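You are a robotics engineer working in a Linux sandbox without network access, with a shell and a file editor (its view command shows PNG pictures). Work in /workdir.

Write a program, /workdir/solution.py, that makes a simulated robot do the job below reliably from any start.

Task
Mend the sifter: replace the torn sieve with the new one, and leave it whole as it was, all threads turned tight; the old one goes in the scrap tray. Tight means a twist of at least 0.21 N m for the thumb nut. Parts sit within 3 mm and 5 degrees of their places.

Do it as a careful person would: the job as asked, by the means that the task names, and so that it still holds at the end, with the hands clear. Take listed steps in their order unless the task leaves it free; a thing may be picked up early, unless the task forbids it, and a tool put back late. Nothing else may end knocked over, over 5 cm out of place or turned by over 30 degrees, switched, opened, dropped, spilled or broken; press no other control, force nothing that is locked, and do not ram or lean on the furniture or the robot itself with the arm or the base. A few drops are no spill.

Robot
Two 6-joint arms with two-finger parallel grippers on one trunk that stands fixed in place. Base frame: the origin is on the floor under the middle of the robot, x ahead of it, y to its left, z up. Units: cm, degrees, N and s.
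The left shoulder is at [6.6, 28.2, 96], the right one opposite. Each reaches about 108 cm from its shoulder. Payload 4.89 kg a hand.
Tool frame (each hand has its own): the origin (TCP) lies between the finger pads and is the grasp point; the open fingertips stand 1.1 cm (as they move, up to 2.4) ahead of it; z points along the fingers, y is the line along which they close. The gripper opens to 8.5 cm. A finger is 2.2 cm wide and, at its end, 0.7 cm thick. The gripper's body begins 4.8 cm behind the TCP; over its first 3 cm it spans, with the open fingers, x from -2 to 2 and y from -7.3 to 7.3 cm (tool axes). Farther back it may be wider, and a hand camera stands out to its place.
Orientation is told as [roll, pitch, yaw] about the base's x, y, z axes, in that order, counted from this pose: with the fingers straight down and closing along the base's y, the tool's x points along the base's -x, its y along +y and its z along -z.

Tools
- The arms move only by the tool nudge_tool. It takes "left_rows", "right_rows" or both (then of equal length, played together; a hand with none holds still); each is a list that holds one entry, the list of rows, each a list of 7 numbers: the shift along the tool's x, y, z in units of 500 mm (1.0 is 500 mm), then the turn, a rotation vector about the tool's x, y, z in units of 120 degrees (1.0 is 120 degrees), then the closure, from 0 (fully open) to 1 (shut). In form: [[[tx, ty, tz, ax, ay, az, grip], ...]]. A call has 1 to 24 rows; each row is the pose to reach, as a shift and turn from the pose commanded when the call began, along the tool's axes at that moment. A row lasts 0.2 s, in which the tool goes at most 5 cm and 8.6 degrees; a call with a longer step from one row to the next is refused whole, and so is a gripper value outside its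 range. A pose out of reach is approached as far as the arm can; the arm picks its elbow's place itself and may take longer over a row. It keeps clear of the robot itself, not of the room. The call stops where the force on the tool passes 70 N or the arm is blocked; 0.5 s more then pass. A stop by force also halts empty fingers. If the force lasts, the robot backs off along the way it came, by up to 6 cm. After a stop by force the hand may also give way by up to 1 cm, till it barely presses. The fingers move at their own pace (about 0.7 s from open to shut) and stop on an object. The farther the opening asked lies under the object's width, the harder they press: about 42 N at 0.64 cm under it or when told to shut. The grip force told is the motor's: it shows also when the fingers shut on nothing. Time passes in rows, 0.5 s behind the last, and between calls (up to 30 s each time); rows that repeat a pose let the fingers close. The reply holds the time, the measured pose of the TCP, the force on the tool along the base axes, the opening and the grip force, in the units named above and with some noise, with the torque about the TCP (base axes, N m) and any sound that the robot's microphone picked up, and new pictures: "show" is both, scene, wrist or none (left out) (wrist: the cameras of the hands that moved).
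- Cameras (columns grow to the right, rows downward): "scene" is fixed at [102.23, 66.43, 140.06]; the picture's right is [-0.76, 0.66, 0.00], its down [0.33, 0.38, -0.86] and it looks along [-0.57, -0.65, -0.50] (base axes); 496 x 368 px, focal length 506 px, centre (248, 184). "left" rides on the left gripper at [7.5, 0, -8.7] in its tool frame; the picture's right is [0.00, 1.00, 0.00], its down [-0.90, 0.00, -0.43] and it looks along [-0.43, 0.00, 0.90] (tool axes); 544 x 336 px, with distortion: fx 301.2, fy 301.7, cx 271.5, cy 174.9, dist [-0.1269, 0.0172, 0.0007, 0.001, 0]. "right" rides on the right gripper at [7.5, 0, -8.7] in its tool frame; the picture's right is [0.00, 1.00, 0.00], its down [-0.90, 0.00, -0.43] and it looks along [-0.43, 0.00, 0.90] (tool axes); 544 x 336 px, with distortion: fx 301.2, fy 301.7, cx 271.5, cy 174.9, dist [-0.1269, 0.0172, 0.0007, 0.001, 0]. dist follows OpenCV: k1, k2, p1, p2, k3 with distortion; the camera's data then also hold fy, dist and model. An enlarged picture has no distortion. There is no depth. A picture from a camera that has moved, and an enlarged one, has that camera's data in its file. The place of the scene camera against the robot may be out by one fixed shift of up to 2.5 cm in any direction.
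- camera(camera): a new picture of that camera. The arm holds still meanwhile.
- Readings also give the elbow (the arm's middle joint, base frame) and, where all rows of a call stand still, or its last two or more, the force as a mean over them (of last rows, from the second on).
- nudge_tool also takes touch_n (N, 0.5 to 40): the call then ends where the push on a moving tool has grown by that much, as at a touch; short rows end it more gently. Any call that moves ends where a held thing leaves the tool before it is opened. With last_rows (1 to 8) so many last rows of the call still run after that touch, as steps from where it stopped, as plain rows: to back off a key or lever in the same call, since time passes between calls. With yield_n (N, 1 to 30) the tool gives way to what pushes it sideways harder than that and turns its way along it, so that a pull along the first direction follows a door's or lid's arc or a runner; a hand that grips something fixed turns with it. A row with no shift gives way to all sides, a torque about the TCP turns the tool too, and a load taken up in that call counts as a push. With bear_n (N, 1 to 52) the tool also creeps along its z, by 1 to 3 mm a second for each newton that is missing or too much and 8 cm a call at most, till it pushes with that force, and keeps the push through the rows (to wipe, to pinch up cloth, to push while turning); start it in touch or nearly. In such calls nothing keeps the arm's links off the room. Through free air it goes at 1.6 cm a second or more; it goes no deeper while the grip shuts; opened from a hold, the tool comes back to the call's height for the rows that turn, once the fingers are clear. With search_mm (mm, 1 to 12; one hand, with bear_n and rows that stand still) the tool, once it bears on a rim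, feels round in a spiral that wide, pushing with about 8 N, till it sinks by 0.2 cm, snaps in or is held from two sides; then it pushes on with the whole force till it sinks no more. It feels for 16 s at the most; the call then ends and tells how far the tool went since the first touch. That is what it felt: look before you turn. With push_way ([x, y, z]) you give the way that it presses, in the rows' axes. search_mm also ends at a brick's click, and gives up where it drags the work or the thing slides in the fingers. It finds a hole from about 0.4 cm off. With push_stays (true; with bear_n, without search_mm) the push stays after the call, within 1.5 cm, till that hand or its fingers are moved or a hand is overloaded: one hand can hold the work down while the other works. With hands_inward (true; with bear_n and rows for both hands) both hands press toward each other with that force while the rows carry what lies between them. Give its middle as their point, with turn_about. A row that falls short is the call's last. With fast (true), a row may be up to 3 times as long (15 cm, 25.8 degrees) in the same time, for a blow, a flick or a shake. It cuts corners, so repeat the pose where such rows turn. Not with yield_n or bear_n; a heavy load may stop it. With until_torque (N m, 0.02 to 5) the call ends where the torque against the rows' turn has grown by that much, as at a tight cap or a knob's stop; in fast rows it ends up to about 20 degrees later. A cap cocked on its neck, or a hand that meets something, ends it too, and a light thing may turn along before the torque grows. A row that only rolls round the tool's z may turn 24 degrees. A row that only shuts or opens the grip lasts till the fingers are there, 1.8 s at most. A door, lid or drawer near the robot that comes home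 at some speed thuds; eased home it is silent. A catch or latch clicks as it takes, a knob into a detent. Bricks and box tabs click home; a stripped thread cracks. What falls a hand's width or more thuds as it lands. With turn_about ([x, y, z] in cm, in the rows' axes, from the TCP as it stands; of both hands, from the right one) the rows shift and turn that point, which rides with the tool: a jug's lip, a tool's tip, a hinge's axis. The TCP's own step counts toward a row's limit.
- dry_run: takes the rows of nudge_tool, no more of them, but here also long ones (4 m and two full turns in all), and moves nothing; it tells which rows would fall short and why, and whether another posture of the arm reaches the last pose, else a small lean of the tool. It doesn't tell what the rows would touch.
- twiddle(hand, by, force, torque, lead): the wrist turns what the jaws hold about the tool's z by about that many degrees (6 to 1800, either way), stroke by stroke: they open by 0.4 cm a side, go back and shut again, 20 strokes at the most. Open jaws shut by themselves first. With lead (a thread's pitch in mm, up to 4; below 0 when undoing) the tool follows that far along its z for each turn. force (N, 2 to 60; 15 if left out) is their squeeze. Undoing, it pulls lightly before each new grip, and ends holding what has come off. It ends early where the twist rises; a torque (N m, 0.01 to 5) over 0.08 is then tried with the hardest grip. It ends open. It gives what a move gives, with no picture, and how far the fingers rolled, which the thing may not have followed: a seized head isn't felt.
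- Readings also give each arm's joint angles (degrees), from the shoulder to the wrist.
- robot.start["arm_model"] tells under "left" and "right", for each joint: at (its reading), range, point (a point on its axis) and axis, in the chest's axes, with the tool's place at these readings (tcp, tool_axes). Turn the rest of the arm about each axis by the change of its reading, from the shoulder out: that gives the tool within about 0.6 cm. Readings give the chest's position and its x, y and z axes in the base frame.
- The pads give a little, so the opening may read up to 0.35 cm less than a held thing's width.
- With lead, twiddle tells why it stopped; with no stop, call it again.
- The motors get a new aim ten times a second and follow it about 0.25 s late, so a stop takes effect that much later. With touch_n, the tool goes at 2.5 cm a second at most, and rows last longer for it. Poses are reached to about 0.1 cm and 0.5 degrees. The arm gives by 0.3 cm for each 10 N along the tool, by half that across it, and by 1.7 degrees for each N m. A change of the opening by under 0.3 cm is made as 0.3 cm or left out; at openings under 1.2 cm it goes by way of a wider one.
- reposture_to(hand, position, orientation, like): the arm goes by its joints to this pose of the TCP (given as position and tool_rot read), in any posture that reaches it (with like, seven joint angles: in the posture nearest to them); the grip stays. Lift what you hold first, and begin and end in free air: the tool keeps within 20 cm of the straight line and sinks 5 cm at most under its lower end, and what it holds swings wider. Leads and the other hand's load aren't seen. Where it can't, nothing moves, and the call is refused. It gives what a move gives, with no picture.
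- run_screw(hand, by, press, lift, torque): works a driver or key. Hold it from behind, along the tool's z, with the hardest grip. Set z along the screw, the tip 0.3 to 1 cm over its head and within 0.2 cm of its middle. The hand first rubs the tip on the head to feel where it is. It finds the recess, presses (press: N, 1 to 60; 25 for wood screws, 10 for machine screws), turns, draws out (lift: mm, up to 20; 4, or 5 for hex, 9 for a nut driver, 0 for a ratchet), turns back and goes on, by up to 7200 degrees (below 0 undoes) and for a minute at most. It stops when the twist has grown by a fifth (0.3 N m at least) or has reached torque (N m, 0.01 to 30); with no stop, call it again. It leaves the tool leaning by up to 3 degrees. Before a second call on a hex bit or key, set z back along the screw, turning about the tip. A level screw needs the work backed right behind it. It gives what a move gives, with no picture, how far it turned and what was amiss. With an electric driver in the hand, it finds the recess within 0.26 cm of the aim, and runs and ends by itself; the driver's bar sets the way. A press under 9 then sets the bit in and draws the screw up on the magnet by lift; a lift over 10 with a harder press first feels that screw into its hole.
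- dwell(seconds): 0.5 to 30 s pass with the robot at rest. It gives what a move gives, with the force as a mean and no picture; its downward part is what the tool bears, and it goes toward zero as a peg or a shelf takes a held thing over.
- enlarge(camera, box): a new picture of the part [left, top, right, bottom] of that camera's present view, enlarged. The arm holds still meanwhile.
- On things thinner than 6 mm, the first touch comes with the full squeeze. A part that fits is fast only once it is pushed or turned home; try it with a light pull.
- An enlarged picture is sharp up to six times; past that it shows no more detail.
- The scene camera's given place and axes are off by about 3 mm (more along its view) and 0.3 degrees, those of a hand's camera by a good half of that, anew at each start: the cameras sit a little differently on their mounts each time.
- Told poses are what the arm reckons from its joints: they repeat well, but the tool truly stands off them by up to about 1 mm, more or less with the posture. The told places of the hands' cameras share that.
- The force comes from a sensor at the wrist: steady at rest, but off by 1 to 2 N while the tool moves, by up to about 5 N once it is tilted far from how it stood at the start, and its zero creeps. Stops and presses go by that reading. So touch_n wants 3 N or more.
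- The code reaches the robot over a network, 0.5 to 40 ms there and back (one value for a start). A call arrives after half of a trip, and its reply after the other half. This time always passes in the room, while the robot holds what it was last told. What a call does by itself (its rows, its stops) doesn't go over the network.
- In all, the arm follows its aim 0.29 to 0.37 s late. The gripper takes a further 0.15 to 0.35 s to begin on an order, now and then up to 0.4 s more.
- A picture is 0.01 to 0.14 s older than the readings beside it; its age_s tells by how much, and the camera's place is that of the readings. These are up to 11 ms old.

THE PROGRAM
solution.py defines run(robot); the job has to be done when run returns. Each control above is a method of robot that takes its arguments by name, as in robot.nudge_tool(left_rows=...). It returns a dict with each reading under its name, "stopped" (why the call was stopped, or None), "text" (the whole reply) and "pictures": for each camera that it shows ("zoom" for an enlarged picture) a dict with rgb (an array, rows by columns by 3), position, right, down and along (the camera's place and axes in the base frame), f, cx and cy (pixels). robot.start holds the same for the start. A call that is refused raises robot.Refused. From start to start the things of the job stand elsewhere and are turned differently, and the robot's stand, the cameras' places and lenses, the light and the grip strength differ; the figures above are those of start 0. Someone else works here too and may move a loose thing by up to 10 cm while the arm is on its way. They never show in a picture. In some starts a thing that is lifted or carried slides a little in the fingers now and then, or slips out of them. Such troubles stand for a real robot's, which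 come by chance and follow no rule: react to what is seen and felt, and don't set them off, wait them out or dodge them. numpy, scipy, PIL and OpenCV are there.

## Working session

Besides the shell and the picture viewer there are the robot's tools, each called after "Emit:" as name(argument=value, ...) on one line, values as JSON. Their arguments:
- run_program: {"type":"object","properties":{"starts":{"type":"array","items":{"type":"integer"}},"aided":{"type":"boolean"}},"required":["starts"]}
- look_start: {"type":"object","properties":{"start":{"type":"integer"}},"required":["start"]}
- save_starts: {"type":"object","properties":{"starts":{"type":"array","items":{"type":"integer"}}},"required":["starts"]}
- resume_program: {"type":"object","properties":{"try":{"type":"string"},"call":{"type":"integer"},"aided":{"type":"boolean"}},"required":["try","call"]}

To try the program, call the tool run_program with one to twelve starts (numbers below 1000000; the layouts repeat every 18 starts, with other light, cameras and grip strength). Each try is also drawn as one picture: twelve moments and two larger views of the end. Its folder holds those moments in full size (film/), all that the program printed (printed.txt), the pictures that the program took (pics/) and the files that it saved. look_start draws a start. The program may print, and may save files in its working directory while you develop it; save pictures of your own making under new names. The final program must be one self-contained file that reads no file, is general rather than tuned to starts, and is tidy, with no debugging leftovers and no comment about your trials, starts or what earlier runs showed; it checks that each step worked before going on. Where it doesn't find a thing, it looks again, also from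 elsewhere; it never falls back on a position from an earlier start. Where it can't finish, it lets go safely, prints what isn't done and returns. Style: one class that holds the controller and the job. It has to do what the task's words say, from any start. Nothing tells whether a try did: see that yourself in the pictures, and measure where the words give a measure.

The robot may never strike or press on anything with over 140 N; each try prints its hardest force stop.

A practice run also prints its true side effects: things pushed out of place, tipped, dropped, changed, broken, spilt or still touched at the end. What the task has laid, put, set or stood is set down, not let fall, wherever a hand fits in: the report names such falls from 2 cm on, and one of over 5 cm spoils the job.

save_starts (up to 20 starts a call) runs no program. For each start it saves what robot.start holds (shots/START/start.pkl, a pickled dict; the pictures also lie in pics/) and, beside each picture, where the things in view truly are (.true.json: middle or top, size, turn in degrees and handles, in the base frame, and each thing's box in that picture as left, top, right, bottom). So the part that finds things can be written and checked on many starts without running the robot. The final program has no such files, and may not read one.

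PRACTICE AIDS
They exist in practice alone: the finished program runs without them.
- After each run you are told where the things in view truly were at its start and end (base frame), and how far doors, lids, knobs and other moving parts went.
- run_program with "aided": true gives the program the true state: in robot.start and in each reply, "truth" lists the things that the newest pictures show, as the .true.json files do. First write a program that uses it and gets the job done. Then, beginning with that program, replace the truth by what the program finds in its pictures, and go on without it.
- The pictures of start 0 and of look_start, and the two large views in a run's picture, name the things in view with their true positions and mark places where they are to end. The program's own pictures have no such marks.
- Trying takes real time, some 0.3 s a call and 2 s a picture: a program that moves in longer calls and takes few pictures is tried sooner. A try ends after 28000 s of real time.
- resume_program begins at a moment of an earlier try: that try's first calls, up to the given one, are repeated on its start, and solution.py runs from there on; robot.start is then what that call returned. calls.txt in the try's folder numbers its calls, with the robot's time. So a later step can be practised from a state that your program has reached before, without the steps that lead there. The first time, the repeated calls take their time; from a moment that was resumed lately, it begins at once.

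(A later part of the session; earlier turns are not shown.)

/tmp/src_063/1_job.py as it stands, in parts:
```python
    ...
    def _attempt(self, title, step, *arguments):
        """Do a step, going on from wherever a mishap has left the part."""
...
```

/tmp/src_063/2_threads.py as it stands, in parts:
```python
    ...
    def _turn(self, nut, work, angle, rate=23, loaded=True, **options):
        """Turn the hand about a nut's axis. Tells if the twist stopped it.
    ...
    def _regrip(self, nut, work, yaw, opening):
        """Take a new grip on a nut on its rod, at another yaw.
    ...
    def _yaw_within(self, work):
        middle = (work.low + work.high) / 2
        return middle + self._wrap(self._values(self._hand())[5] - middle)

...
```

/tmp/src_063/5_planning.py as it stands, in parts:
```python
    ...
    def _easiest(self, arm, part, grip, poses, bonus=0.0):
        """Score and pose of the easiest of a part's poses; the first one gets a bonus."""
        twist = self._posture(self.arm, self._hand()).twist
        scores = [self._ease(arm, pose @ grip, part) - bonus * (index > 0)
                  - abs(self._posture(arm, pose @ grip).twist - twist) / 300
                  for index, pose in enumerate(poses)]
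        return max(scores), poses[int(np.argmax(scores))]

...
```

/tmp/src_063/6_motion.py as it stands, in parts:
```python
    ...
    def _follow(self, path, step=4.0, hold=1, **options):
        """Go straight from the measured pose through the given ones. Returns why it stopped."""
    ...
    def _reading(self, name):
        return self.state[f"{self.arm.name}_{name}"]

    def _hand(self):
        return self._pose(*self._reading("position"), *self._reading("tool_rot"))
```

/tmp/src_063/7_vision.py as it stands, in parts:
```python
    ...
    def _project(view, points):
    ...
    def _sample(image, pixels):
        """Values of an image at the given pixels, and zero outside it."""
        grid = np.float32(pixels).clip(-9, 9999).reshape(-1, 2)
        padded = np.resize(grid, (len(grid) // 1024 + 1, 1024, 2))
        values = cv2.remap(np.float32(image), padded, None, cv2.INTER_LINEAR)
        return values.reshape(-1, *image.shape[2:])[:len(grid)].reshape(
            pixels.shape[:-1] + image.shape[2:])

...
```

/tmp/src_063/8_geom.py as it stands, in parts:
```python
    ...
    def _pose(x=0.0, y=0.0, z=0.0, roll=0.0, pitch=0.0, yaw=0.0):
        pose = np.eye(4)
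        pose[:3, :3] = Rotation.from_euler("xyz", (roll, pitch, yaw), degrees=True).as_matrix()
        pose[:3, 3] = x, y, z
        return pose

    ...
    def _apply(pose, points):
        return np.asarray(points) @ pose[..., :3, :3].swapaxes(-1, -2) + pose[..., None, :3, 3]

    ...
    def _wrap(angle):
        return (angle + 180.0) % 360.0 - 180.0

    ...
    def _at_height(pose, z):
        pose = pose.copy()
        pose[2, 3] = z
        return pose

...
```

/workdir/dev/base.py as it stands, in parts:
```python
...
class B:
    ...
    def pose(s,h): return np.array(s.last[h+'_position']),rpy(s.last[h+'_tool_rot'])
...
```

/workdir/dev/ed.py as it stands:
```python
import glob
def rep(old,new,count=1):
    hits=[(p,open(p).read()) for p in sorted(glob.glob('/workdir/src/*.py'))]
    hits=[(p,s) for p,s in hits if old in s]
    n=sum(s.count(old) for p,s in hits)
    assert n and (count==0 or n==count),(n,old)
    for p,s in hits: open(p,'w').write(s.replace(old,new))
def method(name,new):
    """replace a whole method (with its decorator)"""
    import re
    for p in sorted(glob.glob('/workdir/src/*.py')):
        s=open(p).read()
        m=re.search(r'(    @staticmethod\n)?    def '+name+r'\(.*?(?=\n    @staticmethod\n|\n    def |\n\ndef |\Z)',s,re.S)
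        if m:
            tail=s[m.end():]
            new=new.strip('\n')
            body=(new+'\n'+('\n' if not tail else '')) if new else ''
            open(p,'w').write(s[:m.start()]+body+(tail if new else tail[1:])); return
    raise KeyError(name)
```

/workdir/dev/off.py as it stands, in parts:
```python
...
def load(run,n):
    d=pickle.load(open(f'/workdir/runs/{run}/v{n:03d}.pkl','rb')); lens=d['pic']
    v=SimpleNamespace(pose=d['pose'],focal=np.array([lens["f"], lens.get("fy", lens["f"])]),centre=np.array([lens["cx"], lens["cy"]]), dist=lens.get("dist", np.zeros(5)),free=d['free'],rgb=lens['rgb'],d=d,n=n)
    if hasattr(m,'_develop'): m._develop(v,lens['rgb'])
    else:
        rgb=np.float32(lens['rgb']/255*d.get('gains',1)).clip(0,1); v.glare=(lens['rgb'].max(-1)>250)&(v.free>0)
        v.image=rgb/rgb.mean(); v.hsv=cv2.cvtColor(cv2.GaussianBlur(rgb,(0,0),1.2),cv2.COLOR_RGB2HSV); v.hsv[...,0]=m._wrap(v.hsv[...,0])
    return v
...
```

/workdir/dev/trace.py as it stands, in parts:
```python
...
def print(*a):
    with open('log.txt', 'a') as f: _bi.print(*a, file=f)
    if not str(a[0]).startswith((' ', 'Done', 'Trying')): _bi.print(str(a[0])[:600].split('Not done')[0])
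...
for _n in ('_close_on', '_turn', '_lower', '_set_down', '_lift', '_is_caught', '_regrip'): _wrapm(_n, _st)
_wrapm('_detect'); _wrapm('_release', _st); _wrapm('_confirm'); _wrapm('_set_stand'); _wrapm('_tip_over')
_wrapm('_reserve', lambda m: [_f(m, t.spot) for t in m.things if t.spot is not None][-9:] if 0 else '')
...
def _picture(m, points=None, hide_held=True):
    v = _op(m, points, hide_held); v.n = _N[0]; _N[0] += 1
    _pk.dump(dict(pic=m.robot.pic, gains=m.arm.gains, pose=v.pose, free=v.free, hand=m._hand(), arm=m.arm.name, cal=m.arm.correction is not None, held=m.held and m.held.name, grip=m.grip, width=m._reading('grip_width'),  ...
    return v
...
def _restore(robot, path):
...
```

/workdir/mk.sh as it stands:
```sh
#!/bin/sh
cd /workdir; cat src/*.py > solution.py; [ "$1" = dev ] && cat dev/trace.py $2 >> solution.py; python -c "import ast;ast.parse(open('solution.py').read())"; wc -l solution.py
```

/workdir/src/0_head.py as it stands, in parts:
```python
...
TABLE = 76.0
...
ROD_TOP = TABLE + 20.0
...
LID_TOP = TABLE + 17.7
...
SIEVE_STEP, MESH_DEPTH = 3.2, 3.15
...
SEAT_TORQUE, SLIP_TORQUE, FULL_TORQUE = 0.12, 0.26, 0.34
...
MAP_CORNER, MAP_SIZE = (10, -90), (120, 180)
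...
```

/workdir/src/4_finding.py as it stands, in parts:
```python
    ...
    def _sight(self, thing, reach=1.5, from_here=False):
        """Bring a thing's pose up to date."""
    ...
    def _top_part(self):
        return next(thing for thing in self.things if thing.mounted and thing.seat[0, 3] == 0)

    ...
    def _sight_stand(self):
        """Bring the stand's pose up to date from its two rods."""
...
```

```bash
cd /workdir && grep -h "first nut" runs/046_start5006/log.txt | grep "turn(\|close_on" | tail -12 | cut -c1-140; python - <<'EOF'
import pickle,re
d='/workdir/runs/046_start5006'
T=pickle.load(open(d+'/trace.pkl','rb'))['truth']; L=open(d+'/log.txt').read()
ck={m[2]:int(m[1]) for m in re.finditer(r'CK (\d+) (.*)',L)}
b=ck['screw the second nut tight']
for c,s,t in T:
    if b-18<c<=b: print(c,[(x['name'][:5],x['centre'],int(x['yaw']),x['tilt']) for x in t if x['name'] in('clamp bar','sifter stand')],[(x['centre'][2],int(x['yaw'])) for x in t if x['name']=='thumb nut' and x['centre'][2]>90])
EOF
```

```text
   719.0 c391 turn(first nut left[-163,157] 319.91) -> False <61.70 26.21 98.01|0.1 -0.1 157.1> F[-0.4, 0.8, 0.7] T0.0 w4.27/0
   721.6 c394 close_on(first nut 2.60) -> None <61.62 26.29 98.01|0.1 0.0 157.6> F[-0.5, 1.0, 0.4] T0.01 w2.93/18
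   723.7 c395 turn(first nut left[-163,157] -112.80 23) -> False <61.70 26.29 97.98|-0.2 -0.1 44.9> F[1.4, 3.1, 0.4] T0.04 w2.93/18
   726.9 c397 turn(first nut left[-163,157] 112.61) -> False <61.59 26.24 97.96|-0.3 0.1 157.6> F[-0.6, 0.4, 0.8] T0.02 w4.25/0
   729.7 c400 close_on(first nut 2.60) -> None <61.71 26.28 97.98|0.2 0.1 157.0> F[-1.6, -2.1, 0.9] T0.01 w2.95/18
   733.2 c401 turn(first nut left[-163,157] -320.00 6) -> True <61.69 26.26 97.96|0.2 0.2 77.2> F[-1.4, 1.3, 2.3] T-0.09 w2.95/19
   736.1 c403 turn(first nut left[-163,157] 59.60) -> False <61.70 26.26 97.96|0.3 0.1 137.4> F[-0.2, 0.5, 0.8] T0.01 w4.27/0
   738.9 c406 close_on(first nut 0.00) -> None <61.63 26.34 97.99|-0.1 -0.1 136.8> F[-0.8, -0.4, 1.1] T0.0 w3.00/33
   743.2 c407 turn(first nut left[-163,157] -47 2) -> True <61.64 26.36 97.99|-0.1 0.0 121.9> F[-0.6, 1.0, 1.3] T-0.22 w3.00/32
   746.0 c409 turn(first nut left[-163,157] 35.01) -> False <61.65 26.35 98.00|-0.1 -0.1 157.3> F[-0.3, 1.1, 0.8] T0.0 w4.27/0
   748.5 c412 close_on(first nut 0.00) -> None <61.63 26.32 97.89|0.0 -0.1 157.4> F[-1.2, 0.1, 1.0] T0.02 w2.95/33
   749.6 c413 turn(first nut left[-163,157] -47 2) -> True <61.62 26.33 97.89|0.0 0.0 155.3> F[-1.3, 0.0, 1.3] T-0.14 w2.93/33
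399 [('sifte', [66.5, 19.9, 86.0], -53, 0), ('clamp', [66.5, 20.0, 94.5], -54, 0)] [(96.0, 151)]
400 [('sifte', [66.5, 19.9, 86.0], -54, 0), ('clamp', [66.5, 20.0, 94.5], -54, 0)] [(96.0, 151)]
401 [('sifte', [66.5, 19.9, 86.0], -54, 0), ('clamp', [66.5, 20.0, 94.5], -54, 0)] [(96.0, 71)]
402 [('sifte', [66.5, 19.9, 86.0], -54, 0), ('clamp', [66.5, 20.0, 94.5], -54, 0)] [(96.0, 72)]
403 [('sifte', [66.5, 19.9, 86.0], -54, 0), ('clamp', [66.5, 20.0, 94.5], -54, 0)] [(96.0, 72)]
404 [('sifte', [66.5, 19.9, 86.0], -54, 0), ('clamp', [66.5, 20.0, 94.5], -54, 0)] [(96.0, 72)]
405 [('sifte', [66.5, 19.9, 86.0], -54, 0), ('clamp', [66.5, 20.0, 94.5], -54, 0)] [(96.0, 72)]
406 [('sifte', [66.5, 19.9, 86.0], -54, 0), ('clamp', [66.5, 20.0, 94.5], -54, 0)] [(96.0, 72)]
407 [('sifte', [66.5, 19.9, 86.0], -54, 0), ('clamp', [66.5, 20.0, 94.5], -54, 0)] [(96.0, 57)]
408 [('sifte', [66.5, 19.9, 86.0], -54, 0), ('clamp', [66.5, 20.0, 94.5], -54, 0)] [(96.0, 57)]
409 [('sifte', [66.5, 19.9, 86.0], -54, 0), ('clamp', [66.5, 20.0, 94.5], -54, 0)] [(96.0, 57)]
410 [('sifte', [66.5, 19.9, 86.0], -54, 0), ('clamp', [66.5, 20.0, 94.5], -54, 0)] [(96.0, 57)]
411 [('sifte', [66.5, 19.9, 86.0], -54, 0), ('clamp', [66.5, 20.0, 94.5], -54, 0)] [(96.0, 57)]
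412 [('sifte', [66.5, 19.9, 86.0], -54, 0), ('clamp', [66.5, 20.0, 94.5], -54, 0)] [(96.0, 57)]
413 [('sifte', [66.5, 19.9, 86.0], -54, 0), ('clamp', [66.5, 20.0, 94.5], -54, 0)] [(96.0, 54)]
414 [('sifte', [66.5, 19.9, 86.0], -54, 0), ('clamp', [66.5, 20.0, 94.5], -54, 0)] [(96.0, 54)]
415 [('sifte', [66.5, 19.9, 86.0], -54, 0), ('clamp', [66.5, 20.0, 94.5], -54, 0)] [(96.0, 54)]
416 [('sifte', [66.5, 19.9, 86.0], -54, 0), ('clamp', [66.5, 20.0, 94.5], -54, 0)] [(96.0, 54)]
```

```bash
cd /workdir && grep "CK.*take off the lid" runs/055_start8029/log.txt; N=$(grep "CK.*take off the lid" runs/055_start8029/log.txt | awk '{print $2}'); cat > /tmp/x_nobar.py <<EOF


def run(robot):
    m = _restore(robot, '/workdir/runs/055_start8029/ck$N.pkl'); m.knocks = 0
    def rel(nut):
        tr = m.robot.camera(camera='scene')['truth'] + m.robot.camera(camera=m.arm.name)['truth']
        s = [x for x in tr if x['name'] == 'sifter stand'][0]
        k = min([x for x in tr if x['name'] == 'thumb nut'], key=lambda x: math.dist(x['centre'][:2], nut.pose[:2, 3]))
        return int(m._wrap(k['yaw'] - s['yaw'])), k['centre'][2]
    ot = m._turn
    out = []
    def turn(nut, work, angle, rate=23, loaded=True, **o):
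        if rate == 14: out.append(('on', rel(nut)))
        r = ot(nut, work, angle, rate, loaded, **o)
        if r: out.append(('stop%d' % rate, rel(nut)))
        return r
    m._turn = turn
    for cycle in range(2):
        for nut in m.nuts:
            m._attempt('on', m._screw_on, nut)
            _bi.print(nut.name, out, 'end', rel(nut)); out.clear()
        if cycle == 0:
            for nut in m.nuts: m._attempt('off', m._unscrew, nut)
EOF
./mk.sh dev /tmp/x_nobar.py
```

```text
  CK 177 take off the lid
1565 solution.py
```

Emit:
resume_program(try="055_start8029", call=177, aided=true)

```text
start 8029: the program crashed; ended at 328 s after 0 calls; force stops 0; side effects: none; picture: runs/073_start8029/film.png
truly, at the start (base frame, cm): sifter stand middle [83.1, 21.3, 86.0], turned -122.0 degrees; sieve pan middle [83.1, 21.3, 79.7], turned -122.0 degrees; blue sieve middle [83.1, 21.3, 82.9], turned -122.0 degrees; new sieve middle [60.6, 24.7, 77.9], turned 167.0 degrees; red sieve middle [83.1, 21.3, 89.3], turned -122.0 degrees; sieve lid middle [83.1, 21.3, 92.2], turned -122.0 degrees; clamp bar middle [83.1, 21.3, 94.4], turned -122.0 degrees; thumb nut middle [87.4, 28.1, 95.9], turned -122.0 degrees; thumb nut middle [78.8, 14.6, 95.9], turned -122.0 degrees; torn sieve middle [83.1, 21.3, 86.1], turned -122.0 degrees; scrap tray top [94.0, -12.0, 76.4], turned -45.0 degrees
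truly, at the end (base frame, cm): sifter stand middle [83.1, 21.5, 86.0], turned -122.0 degrees; sieve pan middle [83.1, 21.5, 79.7], turned -122.0 degrees; blue sieve middle [83.1, 21.5, 82.9], turned -122.0 degrees; new sieve middle [60.6, 24.7, 77.9], turned 167.0 degrees; red sieve middle [83.1, 21.5, 89.3], turned -122.0 degrees; sieve lid middle [83.1, 21.5, 92.2], turned -122.0 degrees; clamp bar middle [80.9, 47.0, 76.7], turned -30.0 degrees; thumb nut middle [77.9, 39.9, 76.8], turned -34.0 degrees; thumb nut middle [71.9, 36.0, 76.8], turned -33.0 degrees; torn sieve middle [83.1, 21.5, 86.1], turned -122.0 degrees; scrap tray top [94.0, -12.0, 76.4], turned -45.0 degrees; bamboo lid middle [91.5, 64.7, 81.4], turned 37.0 degrees; clove jar middle [91.5, 64.7, 78.7], turned 37.0 degrees; banana leaf middle [100.9, 48.1, 76.3], turned 45.0 degrees; copper censer middle [116.5, 37.6, 79.0], turned 45.0 degrees
Traceback (most recent call last):
  File "solution.py", line 1562, in run
    m._attempt('on', m._screw_on, nut)
    ~~~~~~~~~~^^^^^^^^^^^^^^^^^^^^^^^^
  File "solution.py", line 1506, in _attempt
    _pk.dump(d, open('ck%d.pkl' % m.robot.calls, 'wb')); print('  CK', m.robot.calls, title)
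    ~~~~~~~~^^^^^^^^^^^^^^^^^^^^^^^^^^^^^^^^^^^^^^^^^^^
AttributeError: Can't get local object 'run.<locals>.turn'
```

```bash
cd /workdir && sed -i "s/m._attempt('on', m._screw_on, nut)/_oa(m, 'on', m._screw_on, nut)/; s/m._attempt('off', m._unscrew, nut)/_oa(m, 'off', m._unscrew, nut)/" /tmp/x_nobar.py && ./mk.sh dev /tmp/x_nobar.py
```

```text
1565 solution.py
```

Emit:
resume_program(try="055_start8029", call=177, aided=true)

```text
start 8029: the program ran to its end; ended at 1209 s after 508 calls; force stops 0; side effects: none; picture: runs/074_start8029/film.png
truly, at the start (base frame, cm): sifter stand middle [83.1, 21.3, 86.0], turned -122.0 degrees; sieve pan middle [83.1, 21.3, 79.7], turned -122.0 degrees; blue sieve middle [83.1, 21.3, 82.9], turned -122.0 degrees; new sieve middle [60.6, 24.7, 77.9], turned 167.0 degrees; red sieve middle [83.1, 21.3, 89.3], turned -122.0 degrees; sieve lid middle [83.1, 21.3, 92.2], turned -122.0 degrees; clamp bar middle [83.1, 21.3, 94.4], turned -122.0 degrees; thumb nut middle [87.4, 28.1, 95.9], turned -122.0 degrees; thumb nut middle [78.8, 14.6, 95.9], turned -122.0 degrees; torn sieve middle [83.1, 21.3, 86.1], turned -122.0 degrees; scrap tray top [94.0, -12.0, 76.4], turned -45.0 degrees
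truly, at the end (base frame, cm): sifter stand middle [83.1, 21.8, 86.0], turned -122.0 degrees; sieve pan middle [83.1, 21.9, 79.7], turned -121.0 degrees; blue sieve middle [83.1, 21.9, 82.9], turned -121.0 degrees; new sieve middle [60.6, 24.7, 77.9], turned 167.0 degrees; red sieve middle [83.1, 22.0, 89.3], turned -121.0 degrees; sieve lid middle [83.2, 22.0, 92.2], turned -121.0 degrees; clamp bar middle [80.9, 47.0, 76.7], turned -30.0 degrees; thumb nut middle [87.3, 28.7, 95.9], turned 97.0 degrees; thumb nut middle [78.9, 15.0, 95.9], turned 94.0 degrees; torn sieve middle [83.1, 22.0, 86.1], turned -121.0 degrees; scrap tray top [94.0, -12.0, 76.4], turned -45.0 degrees; banana leaf middle [100.9, 48.1, 76.3], turned 45.0 degrees; copper censer middle [116.5, 37.6, 79.0], turned 45.0 degrees; oval steel dish middle [109.8, 8.7, 76.8], turned 53.0 degrees; bamboo lid middle [91.5, 64.7, 81.4], turned 37.0 degrees; clove jar middle [91.5, 64.7, 78.7], turned 37.0 degrees
first nut [('on', (78, 96.7)), ('stop6', (118, 95.9)), ('stop2', (105, 95.9)), ('stop2', (105, 95.9))] end (105, 95.9)
second nut [('on', (86, 96.7)), ('stop6', (123, 95.9)), ('stop2', (113, 95.9)), ('stop2', (113, 95.9))] end (113, 95.9)
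first nut [('on', (-172, 96.7)), ('stop6', (-131, 95.9)), ('stop2', (-145, 95.9)), ('stop2', (-144, 95.9))] end (-144, 95.9)
second nut [('on', (-171, 96.7)), ('stop6', (-124, 96.0)), ('stop2', (-142, 95.9)), ('stop2', (-141, 95.9))] end (-141, 95.9)
```

```bash
cd /workdir && python - <<'EOF'
import sys; sys.path.insert(0,'dev')
from ed import rep, method
rep("SIEVE_STEP, MESH_DEPTH = 3.2, 3.15\n","SIEVE_STEP, MESH_DEPTH = 3.2, 3.15\nRIM_FLAT = 15.0\n")
rep("SEAT_TORQUE, SLIP_TORQUE, FULL_TORQUE = 0.12, 0.26, 0.34","SEAT_TORQUE, PROOF_TORQUE, FULL_TORQUE = 0.12, 0.30, 0.45")
rep('''        steps += [(f"screw the {nut.name} tight", self._screw_on, nut) for nut in self.nuts]
''','''        # The stack may settle under the second nut, which eases the first.
        steps += [(f"{action} the {nut.name}", self._screw_on, nut)
                  for action in ("screw on", "retighten") for nut in self.nuts]
''')
rep('''        if part is self.bar:
            self._sight_stand()
            place, lead_in = self.stand @ part.seat, ROD_TOP - LID_TOP
        else:
            below = self._top_part()
            self._sight(below)
            place, lead_in = self._at_height(below.pose, part.seat[2, 3]), 0.7
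''','''        if part is self.bar:
            self._sight_stand()
            place, lead_in = self.stand @ part.seat, ROD_TOP - LID_TOP
        else:
            below = self._top_part()
            self._sight(below)
            place, lead_in = self.stand @ part.seat, 0.7
            place[:2, 3] = below.pose[:2, 3]
            if part is not self.lid:
                place = self._line_up(place)
''')
rep('''    def _unscrew(self, nut):
''','''    def _line_up(self, place):
        """The held sieve's place, turned so that the flats of the two rims meet and it goes home.

        A rim's flats are too slight to be seen, but they run with the wires of its mesh.
        """
        turn = (self._weave(place @ self._pose(z=-SIEVE_STEP))
                - self._weave(self._hand() @ inv(self.grip))) % RIM_FLAT
        places = [place @ self._pose(yaw=yaw) for yaw in sorted((turn, turn - RIM_FLAT), key=abs)]
        return self._easiest(self.arm, self.held, self.grip, places, 1.5)[1]

    def _unscrew(self, nut):
''')
method('_weave','''
    def _weave(self, sieve):
        """The yaw of the wires of a sieve's mesh in the sieve's frame, from their spectrum."""
        line = np.linspace(-1.28, 1.28, 256)
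        patch = self._apply(sieve, self._grid(line, line, -MESH_DEPTH))
        view = self._picture(patch.reshape(-1, 3))
        grey = self._sample(view.image.mean(-1), self._project(view, patch))
        window = np.outer(*[np.hanning(len(line))] * 2)
        spectrum = np.abs(np.fft.fft2((grey - grey.mean()) * window, (1024, 1024)))
        x, y = np.meshgrid(*[np.fft.fftfreq(1024, line[1] - line[0])] * 2)
        peak = np.argmax(spectrum * (np.hypot(x, y) > 3.0))
        return math.degrees(math.atan2(y.flat[peak], x.flat[peak]))
''')
rep('''    @staticmethod
    def _cells():
        x, y = (corner + np.arange(size) for corner, size in zip(MAP_CORNER, MAP_SIZE))
        return np.stack(np.meshgrid(x, y, [TABLE]), axis=-1)[:, :, 0]
''','''    def _cells(self):
        x, y = (corner + np.arange(size) for corner, size in zip(MAP_CORNER, MAP_SIZE))
        return self._grid(x, y, TABLE)
''')
rep("shifts = np.stack(np.meshgrid(line, line, [0]), axis=-1).reshape(-1, 3)","shifts = self._grid(line, line, 0).reshape(-1, 3)")
rep('''    @staticmethod
    def _ring(''','''    @staticmethod
    def _grid(x, y, z):
        """Level points in rows by y and columns by x."""
        return np.stack(np.meshgrid(x, y, [z]), axis=-1)[:, :, 0]

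    @staticmethod
    def _ring(''')
rep('''            if (self._turn(nut, work, -angle, rate, until_torque=SEAT_TORQUE)
                    and all(self._tighten(nut, work) for _ in range(2))):
''','''            if (self._turn(nut, work, -angle, rate, until_torque=SEAT_TORQUE)
                    and self._tighten(nut, work)):
''')
method('_tighten','''
    def _tighten(self, nut, work):
        """Twist a nut to the full torque or till the fingers slip. Tells if it stands the proof.

        Each twist has a new, hard grip, and bears down so that the stand does not turn along.
        """
        for angle, torque in ((47, FULL_TORQUE), (19, PROOF_TORQUE)):
            self._regrip(nut, work, min(self._yaw_within(work) + 60, work.high), 0.0)
            self._follow([self._pose(z=-0.4) @ self._hand()])
            preload = np.clip(self._reading("ft_torque")[2], -0.15, 0.05)
            stopped = self._turn(nut, work, -angle, 2, until_torque=float(torque - preload))
        return stopped
''')
EOF
grep -n "_cells" dev/*.py | head; sed -i "s/^_wrapm('_detect');/_wrapm('_weave'); _wrapm('_line_up'); _wrapm('_detect');/" dev/trace.py; ./mk.sh dev; awk 'length>100' src/*.py; cat runs/05[35]*/log.txt runs/054*/log.txt | grep "close_on(first nut 0.00" | sed 's/.*\///' | sort -n | uniq -c | tr '\n' ' '
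```

```text
dev/mock.py:39:        c=s._cells()[...,:2]-s.D['scrap tray'][0][0][:2]; k=c-(-62,32.5)
dev/mock.py:70:    for c,v in zip(m._cells().reshape(-1,3),m.table_room.ravel()):
1561 solution.py
      2 31       4 32       7 33       5 34       9 35       4 36       9 37       3 38       4 39      14 40      11 41      10 42      14 43       8 44       3 45       1 46 
```

```bash
cd /workdir && ls && cat mk.sh && wc -l src/*.py && cat src/0_head.py src/1_job.py src/2_threads.py
```

```text
dev
lg.sh
mk.sh
mont.py
pics
runs
shots
solution.py
src
start0
summ.py
#!/bin/sh
cd /workdir; cat src/*.py > solution.py; [ "$1" = dev ] && cat dev/trace.py $2 >> solution.py; python -c "import ast;ast.parse(open('solution.py').read())"; wc -l solution.py
  114 src/0_head.py
  155 src/1_job.py
  124 src/2_threads.py
  155 src/3_handling.py
  254 src/4_finding.py
  227 src/5_planning.py
   70 src/6_motion.py
  253 src/7_vision.py
  116 src/8_geom.py
 1468 total
"""Mend the sifter: take it apart, scrap the torn sieve and rebuild it with the new one.

Lengths are in cm and angles in degrees. Poses are 4 x 4 matrices in the base frame. A part's
origin is the middle of its top. A hand's origin is its TCP, with z from the fingers up to the
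wrist, y along the closing line and x away from the camera. A grip is the hand's pose in the
frame of the part. One arm works at a time while the other waits at its side.
"""
import itertools
import math
from types import SimpleNamespace

import cv2
import numpy as np
from numpy.linalg import inv, norm
from scipy.optimize import least_squares
from scipy.spatial.transform import Rotation

# The robot.
TOOL_AXES = np.diag([-1.0, 1.0, -1.0, 1.0])
UPPER_ARM, FOREARM, ARM_OFFSET, WRIST_LINK, HAND_LENGTH = 42.5, 39.2, 13.3, 10.0, 24.2
WRIST_RANGE = 168.0
EASY_REACH = 86.0
FULL_OPENING = 8.5
FINGERTIP, FINGER_WIDTH = 2.5, 2.2
PINCH = 1.8

# The sifter, and the table that it stands on.
TABLE = 76.0
ROD_OFFSET = 8.0
ROD_TOP = TABLE + 20.0
NUT_TOP = TABLE + 20.7
BAR_TOP = TABLE + 19.1
LID_TOP = TABLE + 17.7
TOP_RIM = TABLE + 15.3
SIEVE_STEP, MESH_DEPTH = 3.2, 3.15
RIM_FLAT = 15.0
TRAY_FLOOR = TABLE + 0.4
THREAD_PITCH = 0.125
THREAD_TURNS = 6.2
MOUTH = NUT_TOP + THREAD_TURNS * THREAD_PITCH
SEAT_TORQUE, PROOF_TORQUE, FULL_TORQUE = 0.12, 0.30, 0.45

# The ways that a dropped nut may lie, each a quarter turn on from the one before.
NUT_LIES = ("nut", "nut on edge", "upturned nut")

# The red, green and blue of the fingers, by which each camera's colour cast is judged.
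FINGER_COLOUR = (1.08, 1.0, 0.97)

# Colours as lowest and highest hue, saturation and value.
GREY = ((-180, 0.0, 0.1), (180, 0.25, 1.0))
DULL = ((-180, 0.0, 0.2), (180, 0.45, 1.0))
PALE = ((15, 0.1, 0.45), (65, 0.6, 1.0))
RED = ((-25, 0.25, 0.2), (14, 1.0, 1.0))
WOOD = ((15, 0.3, 0.12), (45, 0.9, 1.0))

# The share of a thing's outline that a picture has to bear out.
GLIMPSED, CLEARLY_SEEN, BEYOND_DOUBT, FULLY_SEEN = 0.55, 0.65, 0.76, 0.82

# How far a picture of a held part may be out, along and about the part's axes.
LARGEST_BIAS = (0.4, 0.4, 0.5, 2.5, 2.5, 2.5)

# The rolls and pitches from which a thing that may lie askew is fitted.
TILTS = ((0, 0), (15, 0), (-15, 0), (0, 15), (0, -15))

# How far round the sifter, and round where it fell, a thing may lie propped up on another.
HEAP_REACH = 10

# The map of the table: its corner and its size, in cells of 1 cm.
MAP_CORNER, MAP_SIZE = (10, -90), (120, 180)


class SifterMender:
    """Controls both arms and does the job.

    A step that is worth another go raises InterruptedError; RuntimeError ends the job.
    """

    def __init__(self, robot):
        self.robot = robot
        self.state = robot.start
        self.shapes = self._make_shapes()
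        self.arms = [self._make_arm("left", 1), self._make_arm("right", -1)]
        self.arm = self.arms[1]
        self.held = self.grip = self.bias = None
        self.stand = self.table_room = None
        self.snags, self.knocks = [], 0

        def thing(name, shape, top=None, x=0.0, mounted=True):
            seat = None if top is None else self._pose(x=x, z=top)
            lies = [self.shapes[lie] for lie in (NUT_LIES if shape == "nut" else [shape])]
            return SimpleNamespace(name=name, shape=lies[0], lies=lies, seat=seat, misses=0,
                                   mounted=mounted, lost=False, pose=None, spot=None)

        self.nuts = [thing("first nut", "nut", NUT_TOP, -ROD_OFFSET),
                     thing("second nut", "nut", NUT_TOP, ROD_OFFSET)]
        self.bar = thing("clamp bar", "bar", BAR_TOP)
        self.lid = thing("lid", "lid", LID_TOP)
        self.upper = thing("upper sieve", "sieve", TOP_RIM)
        self.torn = thing("torn sieve", "torn sieve", TOP_RIM - SIEVE_STEP)
        self.lower = thing("lower sieve", "sieve", TOP_RIM - 2 * SIEVE_STEP)
        self.new = thing("new sieve", "sieve", TOP_RIM - SIEVE_STEP, mounted=False)
        self.tray = thing("scrap tray", "tray", mounted=False)
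        self.things = [*self.nuts, self.bar, self.lid, self.upper, self.torn, self.new,
                       self.lower, self.tray]

    def _make_arm(self, name, side):
        start, chest = self.state, np.array(self.state["chest axes"]).T
        hand = self._pose(*start[f"{name}_position"], *start[f"{name}_tool_rot"])
        base = start["chest position"] + chest @ start["arm_model"][name]["point"][0]
        return SimpleNamespace(
            name=name, side=side, base=base, opening=FULL_OPENING, lens=start["pictures"][name],
            mount=inv(hand) @ self._camera_pose(start["pictures"][name]), correction=None,
            gains=None, home=self._pose(*base + (36, 6 * side, 24)))

    # ---- The job

    def run(self):
        covers = [self.bar, self.lid, self.upper]
        steps = [("find the sifter, the new sieve and the tray", self._survey)]
        steps += [(f"unscrew the {nut.name}", self._unscrew, nut) for nut in self.nuts]
        steps += [(f"take off the {part.name}", self._park, part) for part in covers]
        steps += [("put the torn sieve in the tray", self._scrap)]
        steps += [(f"put on the {part.name}", self._mount, part)
                  for part in (self.new, *covers[::-1])]
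        # The stack may settle under the second nut, which eases the first.
        steps += [(f"{action} the {nut.name}", self._screw_on, nut)
                  for action in ("screw on", "retighten") for nut in self.nuts]
        try:
            while steps:
                self._attempt(*steps[0])
                print("Done:", steps.pop(0)[0])
        except (RuntimeError, InterruptedError, self.robot.Refused) as error:
            print(f"Giving up: {error}. Not done:", "; ".join(step[0] for step in steps))
        self._withdraw()

    def _attempt(self, title, step, *arguments):
        """Do a step, going on from wherever a mishap has left the part."""
        for attempt in range(1, 16):
            try:
                for thing in self.things:
                    if thing.lost:
                        self._search(thing)
                if self.held and attempt % 4 == 0:
                    self._park(self.held)
                return step(*arguments)
            except InterruptedError as error:
                if self.knocks > 1:
                    raise RuntimeError("the arm keeps running into something") from error
                print(f"Trying again to {title}: {error}")
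        raise RuntimeError(f"could not {title}")

    def _withdraw(self):
        """Set down whatever is still held and take the hand clear."""
        for action in (lambda: self._park(self.held), self._release):
            try:
                if self.held:
                    action()
            except (RuntimeError, InterruptedError, self.robot.Refused) as error:
                print("While letting go:", error)
        try:
            self._travel(self.arm.home)
        except (InterruptedError, self.robot.Refused) as error:
            print("While withdrawing:", error)

    def _survey(self):
        """Find the things of the job, map the bare table and set aside a spot for each part."""
        wanted = [(self.nuts[0].shape, NUT_TOP)]
        wanted += [(thing.shape, TABLE + thing.shape.height) for thing in (self.new, self.tray)]
        views, found = [], [[], [], []]
        for arm in self.arms:
            self._use(arm)
            for view in self._sweep():
                views.append(view)
                for sightings, (shape, z) in zip(found, wanted):
                    sightings += self._detect(view, shape, self._centre_of(view, z), 35)
            stand = self._pair(found[0], found[0])
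            if stand is not None and all(found):
                break
        else:
            raise InterruptedError("something is not in sight")
        self._set_stand(stand)
        self.new.pose, self.tray.pose = (max(seen, key=lambda s: s[1])[0] for seen in found[1:])
        self._map_table(views)
        if not self._plan(self.torn, self._tray_places(), self._choices(self.torn)):
            self._reserve(self.torn, self.arms)
        for nut in self.nuts:
            self._reserve(nut, [self._plan_turning(nut).arm])
        for part in (self.bar, self.upper, self.lid):
            self._reserve(part, [self._nearest_arm(part)])

    def _park(self, part):
        """Set a part down on its spot on the table."""
        if part.spot is None:
            self._reserve(part, [self.arm if self.held else self._nearest_arm(part)])
        spot = self._at_height(part.spot, TABLE + part.shape.height)
        places = self._turns(spot, part.lies[0].period)
        self._fetch(part, places, self._choices(part), relay=False)
        score, place = self._easiest(self.arm, part, self.grip, places)
        if score == -math.inf or self._set_down(place) > 1.0:
            self._block(part)
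            raise InterruptedError(f"the spot for the {part.name} is not free")
        self._release()
        self._confirm(part, place, 1.5)

    def _scrap(self):
        torn, tray = self.torn, self.tray
        self._fetch(torn, self._tray_places(), self._choices(torn))
        self._sight(tray, 5.0)
        score, place = self._easiest(self.arm, torn, self.grip, self._tray_places())
        if score == -math.inf or self._set_down(place) > 0.8:
            raise InterruptedError("the sieve does not reach the floor of the tray")
        self._release()
        torn.spot = None
        self._confirm(torn, place, 1.5)

    def _tray_places(self):
        return self._turns(self._at_height(self.tray.pose, TRAY_FLOOR + self.torn.shape.height), 0)

    def _mount(self, part):
        """Nest a sieve or the lid in the sieve below, or pass the bar over the rods."""
        self._fetch(part, [self.stand @ part.seat], self._choices(part, exact=True))
        self._travel(self._hover(self.stand @ part.seat @ self.grip))
        if part is self.bar:
            self._sight_stand()
            place, lead_in = self.stand @ part.seat, ROD_TOP - LID_TOP
        else:
            below = self._top_part()
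            self._sight(below)
            place, lead_in = self.stand @ part.seat, 0.7
            place[:2, 3] = below.pose[:2, 3]
            if part is not self.lid:
                place = self._line_up(place)
        aim = self._pose(x=(0.0, 0.15, -0.15)[part.misses % 3])
        if self._set_down(place @ aim, lead_in) > 0.48:
            part.misses += 1
            raise InterruptedError(f"the {part.name} does not go home")
        self._release()
        self._confirm(part, place, 0.3)
        part.mounted, part.spot = True, None

    def _line_up(self, place):
        """The held sieve's place, turned so that the flats of the two rims meet and it goes home.

        A rim's flats are too slight to be seen, but they run with the wires of its mesh.
        """
        turn = (self._weave(place @ self._pose(z=-SIEVE_STEP))
                - self._weave(self._hand() @ inv(self.grip))) % RIM_FLAT
        places = [place @ self._pose(yaw=yaw) for yaw in sorted((turn, turn - RIM_FLAT), key=abs)]
        return self._easiest(self.arm, self.held, self.grip, places, 1.5)[1]

    def _unscrew(self, nut):
        if nut.mounted:
            work = self._plan_turning(nut)
            self._surround(nut, work, work.low)
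            self._run_off(nut, work)
        self._park(nut)

    def _screw_on(self, nut):
        work = self._plan_turning(nut)
        if nut.mounted:
            self._surround(nut, work, work.high)
        else:
            self._start_thread(nut, work)
        tight = self._run_on(nut, work)
        self._release()
        if not tight:
            self._unscrew(nut)
            raise InterruptedError(f"the {nut.name} does not tighten on the bar")

    # ---- Threads

    def _surround(self, nut, work, yaw):
        """Bring the open fingers round a nut on its rod."""
        self._use(work.arm)
        for _ in range(3):
            nut.pose = self._with_yaw(nut.pose, yaw)
            if self._reach_for(nut, work.grip):
                return
        raise InterruptedError(f"the {nut.name} keeps moving")

    def _start_thread(self, nut, work):
        """Set a nut on its rod and give it the first turn."""
        if nut.shape is not nut.lies[0]:
            self._tip_over(nut)
            raise InterruptedError(f"the {nut.name} had to be turned over")
        place = self._with_yaw(self._at_height(self.stand @ nut.seat, MOUTH), work.high)
        self._fetch(nut, [place], [(work.arm, work.grip)])
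        self._travel(self._hover(place @ self.grip))
        rod = self._inspect(*self._rod_mark(nut))
        if rod is None:
            self._sight_stand()
            raise InterruptedError("the stand has moved")
        place[:2, 3] = rod[:2, 3]
        unloaded = self._weigh()
        if abs(self._set_down(place)) > 0.45:
            raise InterruptedError(f"the {nut.name} does not rest on its rod")
        nut.pose = place
        self._turn(nut, work, -work.span, 14)
        if not self._is_caught(unloaded):
            raise InterruptedError(f"the {nut.name} has not caught the thread")
        self.held, nut.mounted, nut.spot = None, True, None

    def _run_off(self, nut, work):
        """Undo a nut stroke by stroke, until from its last turn it comes away with a light pull."""
        unloaded = self._weigh()
        self._close_on(nut, 0.0)
        for _ in range(math.ceil((THREAD_TURNS + 2) * 360 / work.span)):
            self._turn(nut, work, work.span)
            if nut.pose[2, 3] > MOUTH - THREAD_PITCH and not self._is_caught(unloaded):
                self._take(nut, work.grip)
                return self._lift()
            self._regrip(nut, work, work.low, nut.shape.squeeze)
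        self._release()
        raise InterruptedError(f"the {nut.name} does not come off")

    def _run_on(self, nut, work):
        """Run a nut down its thread, slowly over the last turn. Tells if it is tight on the bar."""
        while (to_go := (nut.pose[2, 3] - NUT_TOP) / THREAD_PITCH * 360) > -720:
            self._regrip(nut, work, work.high, nut.shape.squeeze)
            angle, rate = (min(work.span, to_go - 200), 23) if to_go > 260 else (work.span, 6)
            if (self._turn(nut, work, -angle, rate, until_torque=SEAT_TORQUE)
                    and self._tighten(nut, work)):
                return nut.pose[2, 3] < NUT_TOP + 0.28
        return False

    def _tighten(self, nut, work):
        """Twist a nut to the full torque or till the fingers slip. Tells if it stands the proof.

        Each twist has a new, hard grip, and bears down so that the stand does not turn along.
        """
        for angle, torque in ((47, FULL_TORQUE), (19, PROOF_TORQUE)):
            self._regrip(nut, work, min(self._yaw_within(work) + 60, work.high), 0.0)
            self._follow([self._pose(z=-0.4) @ self._hand()])
            preload = np.clip(self._reading("ft_torque")[2], -0.15, 0.05)
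            stopped = self._turn(nut, work, -angle, 2, until_torque=float(torque - preload))
        return stopped

    def _turn(self, nut, work, angle, rate=23, loaded=True, **options):
        """Turn the hand about a nut's axis. Tells if the twist stopped it.

        With the nut in the fingers, the hand follows the thread and applies the trim.
        """
        grip = self.grip if self.held else work.grip
        if not np.allclose(grip[:2, 2:], 0):
            rate = min(rate, 8)
        hand, lead = self._hand(), loaded * THREAD_PITCH / 360
        trim = loaded * work.trim @ hand[:3, :3] / work.span
        stopped = self._play(
            [self._pose(*trim * abs(a)) @ inv(grip) @ self._pose(z=lead * a, yaw=a) @ grip
             for a in np.linspace(0, angle, int(abs(angle) // rate) + 2)[1:]], **options)
        if stopped and "torque" not in stopped:
            self._release()
            raise InterruptedError(stopped)
        sign, change = math.copysign(1, angle), self._values(self._hand()) - self._values(hand)
        nut.pose = self._pose(z=lead * sign * ((sign * change[5] + 15) % 360 - 15)) @ nut.pose
        return bool(stopped)

    def _regrip(self, nut, work, yaw, opening):
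        """Take a new grip on a nut on its rod, at another yaw.

        The stand slides easily, so what the last stroke has dragged it by is trimmed off the next.
        """
        self._set_opening(nut.shape.width + 1.3)
        self._turn(nut, work, yaw - self._yaw_within(work), loaded=False)
        seen = self._observe(nut.shape, nut.pose, 0.7)
        if seen is not None:
            drift = seen[:3, 3] - nut.pose[:3, 3]
            work.trim = (work.trim - 0.7 * drift).clip(-0.4, 0.4)
            self._set_stand(self._pose(*drift) @ self.stand)
            nut.pose = seen
        self._follow([self._with_yaw(nut.pose, yaw) @ work.grip])
        self._close_on(nut, opening)

    def _yaw_within(self, work):
        middle = (work.low + work.high) / 2
        return middle + self._wrap(self._values(self._hand())[5] - middle)

    def _is_caught(self, unloaded):
        """Whether the thread holds the gripped nut against a light pull. A free nut rises."""
        start = self._hand()[2, 3]
        for _ in range(8):
            self._follow([self._pose(z=0.15) @ self._hand()], hold=3)
            if self._reading("mean force")[2] < unloaded - 3.0:
                break
            if self._hand()[2, 3] > start + 0.5:
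                return False
        return True

    def _weigh(self):
        """The upward force that the wrist reads at rest."""
        self._play([np.eye(4)] * 3)
        return self._reading("mean force")[2]
```

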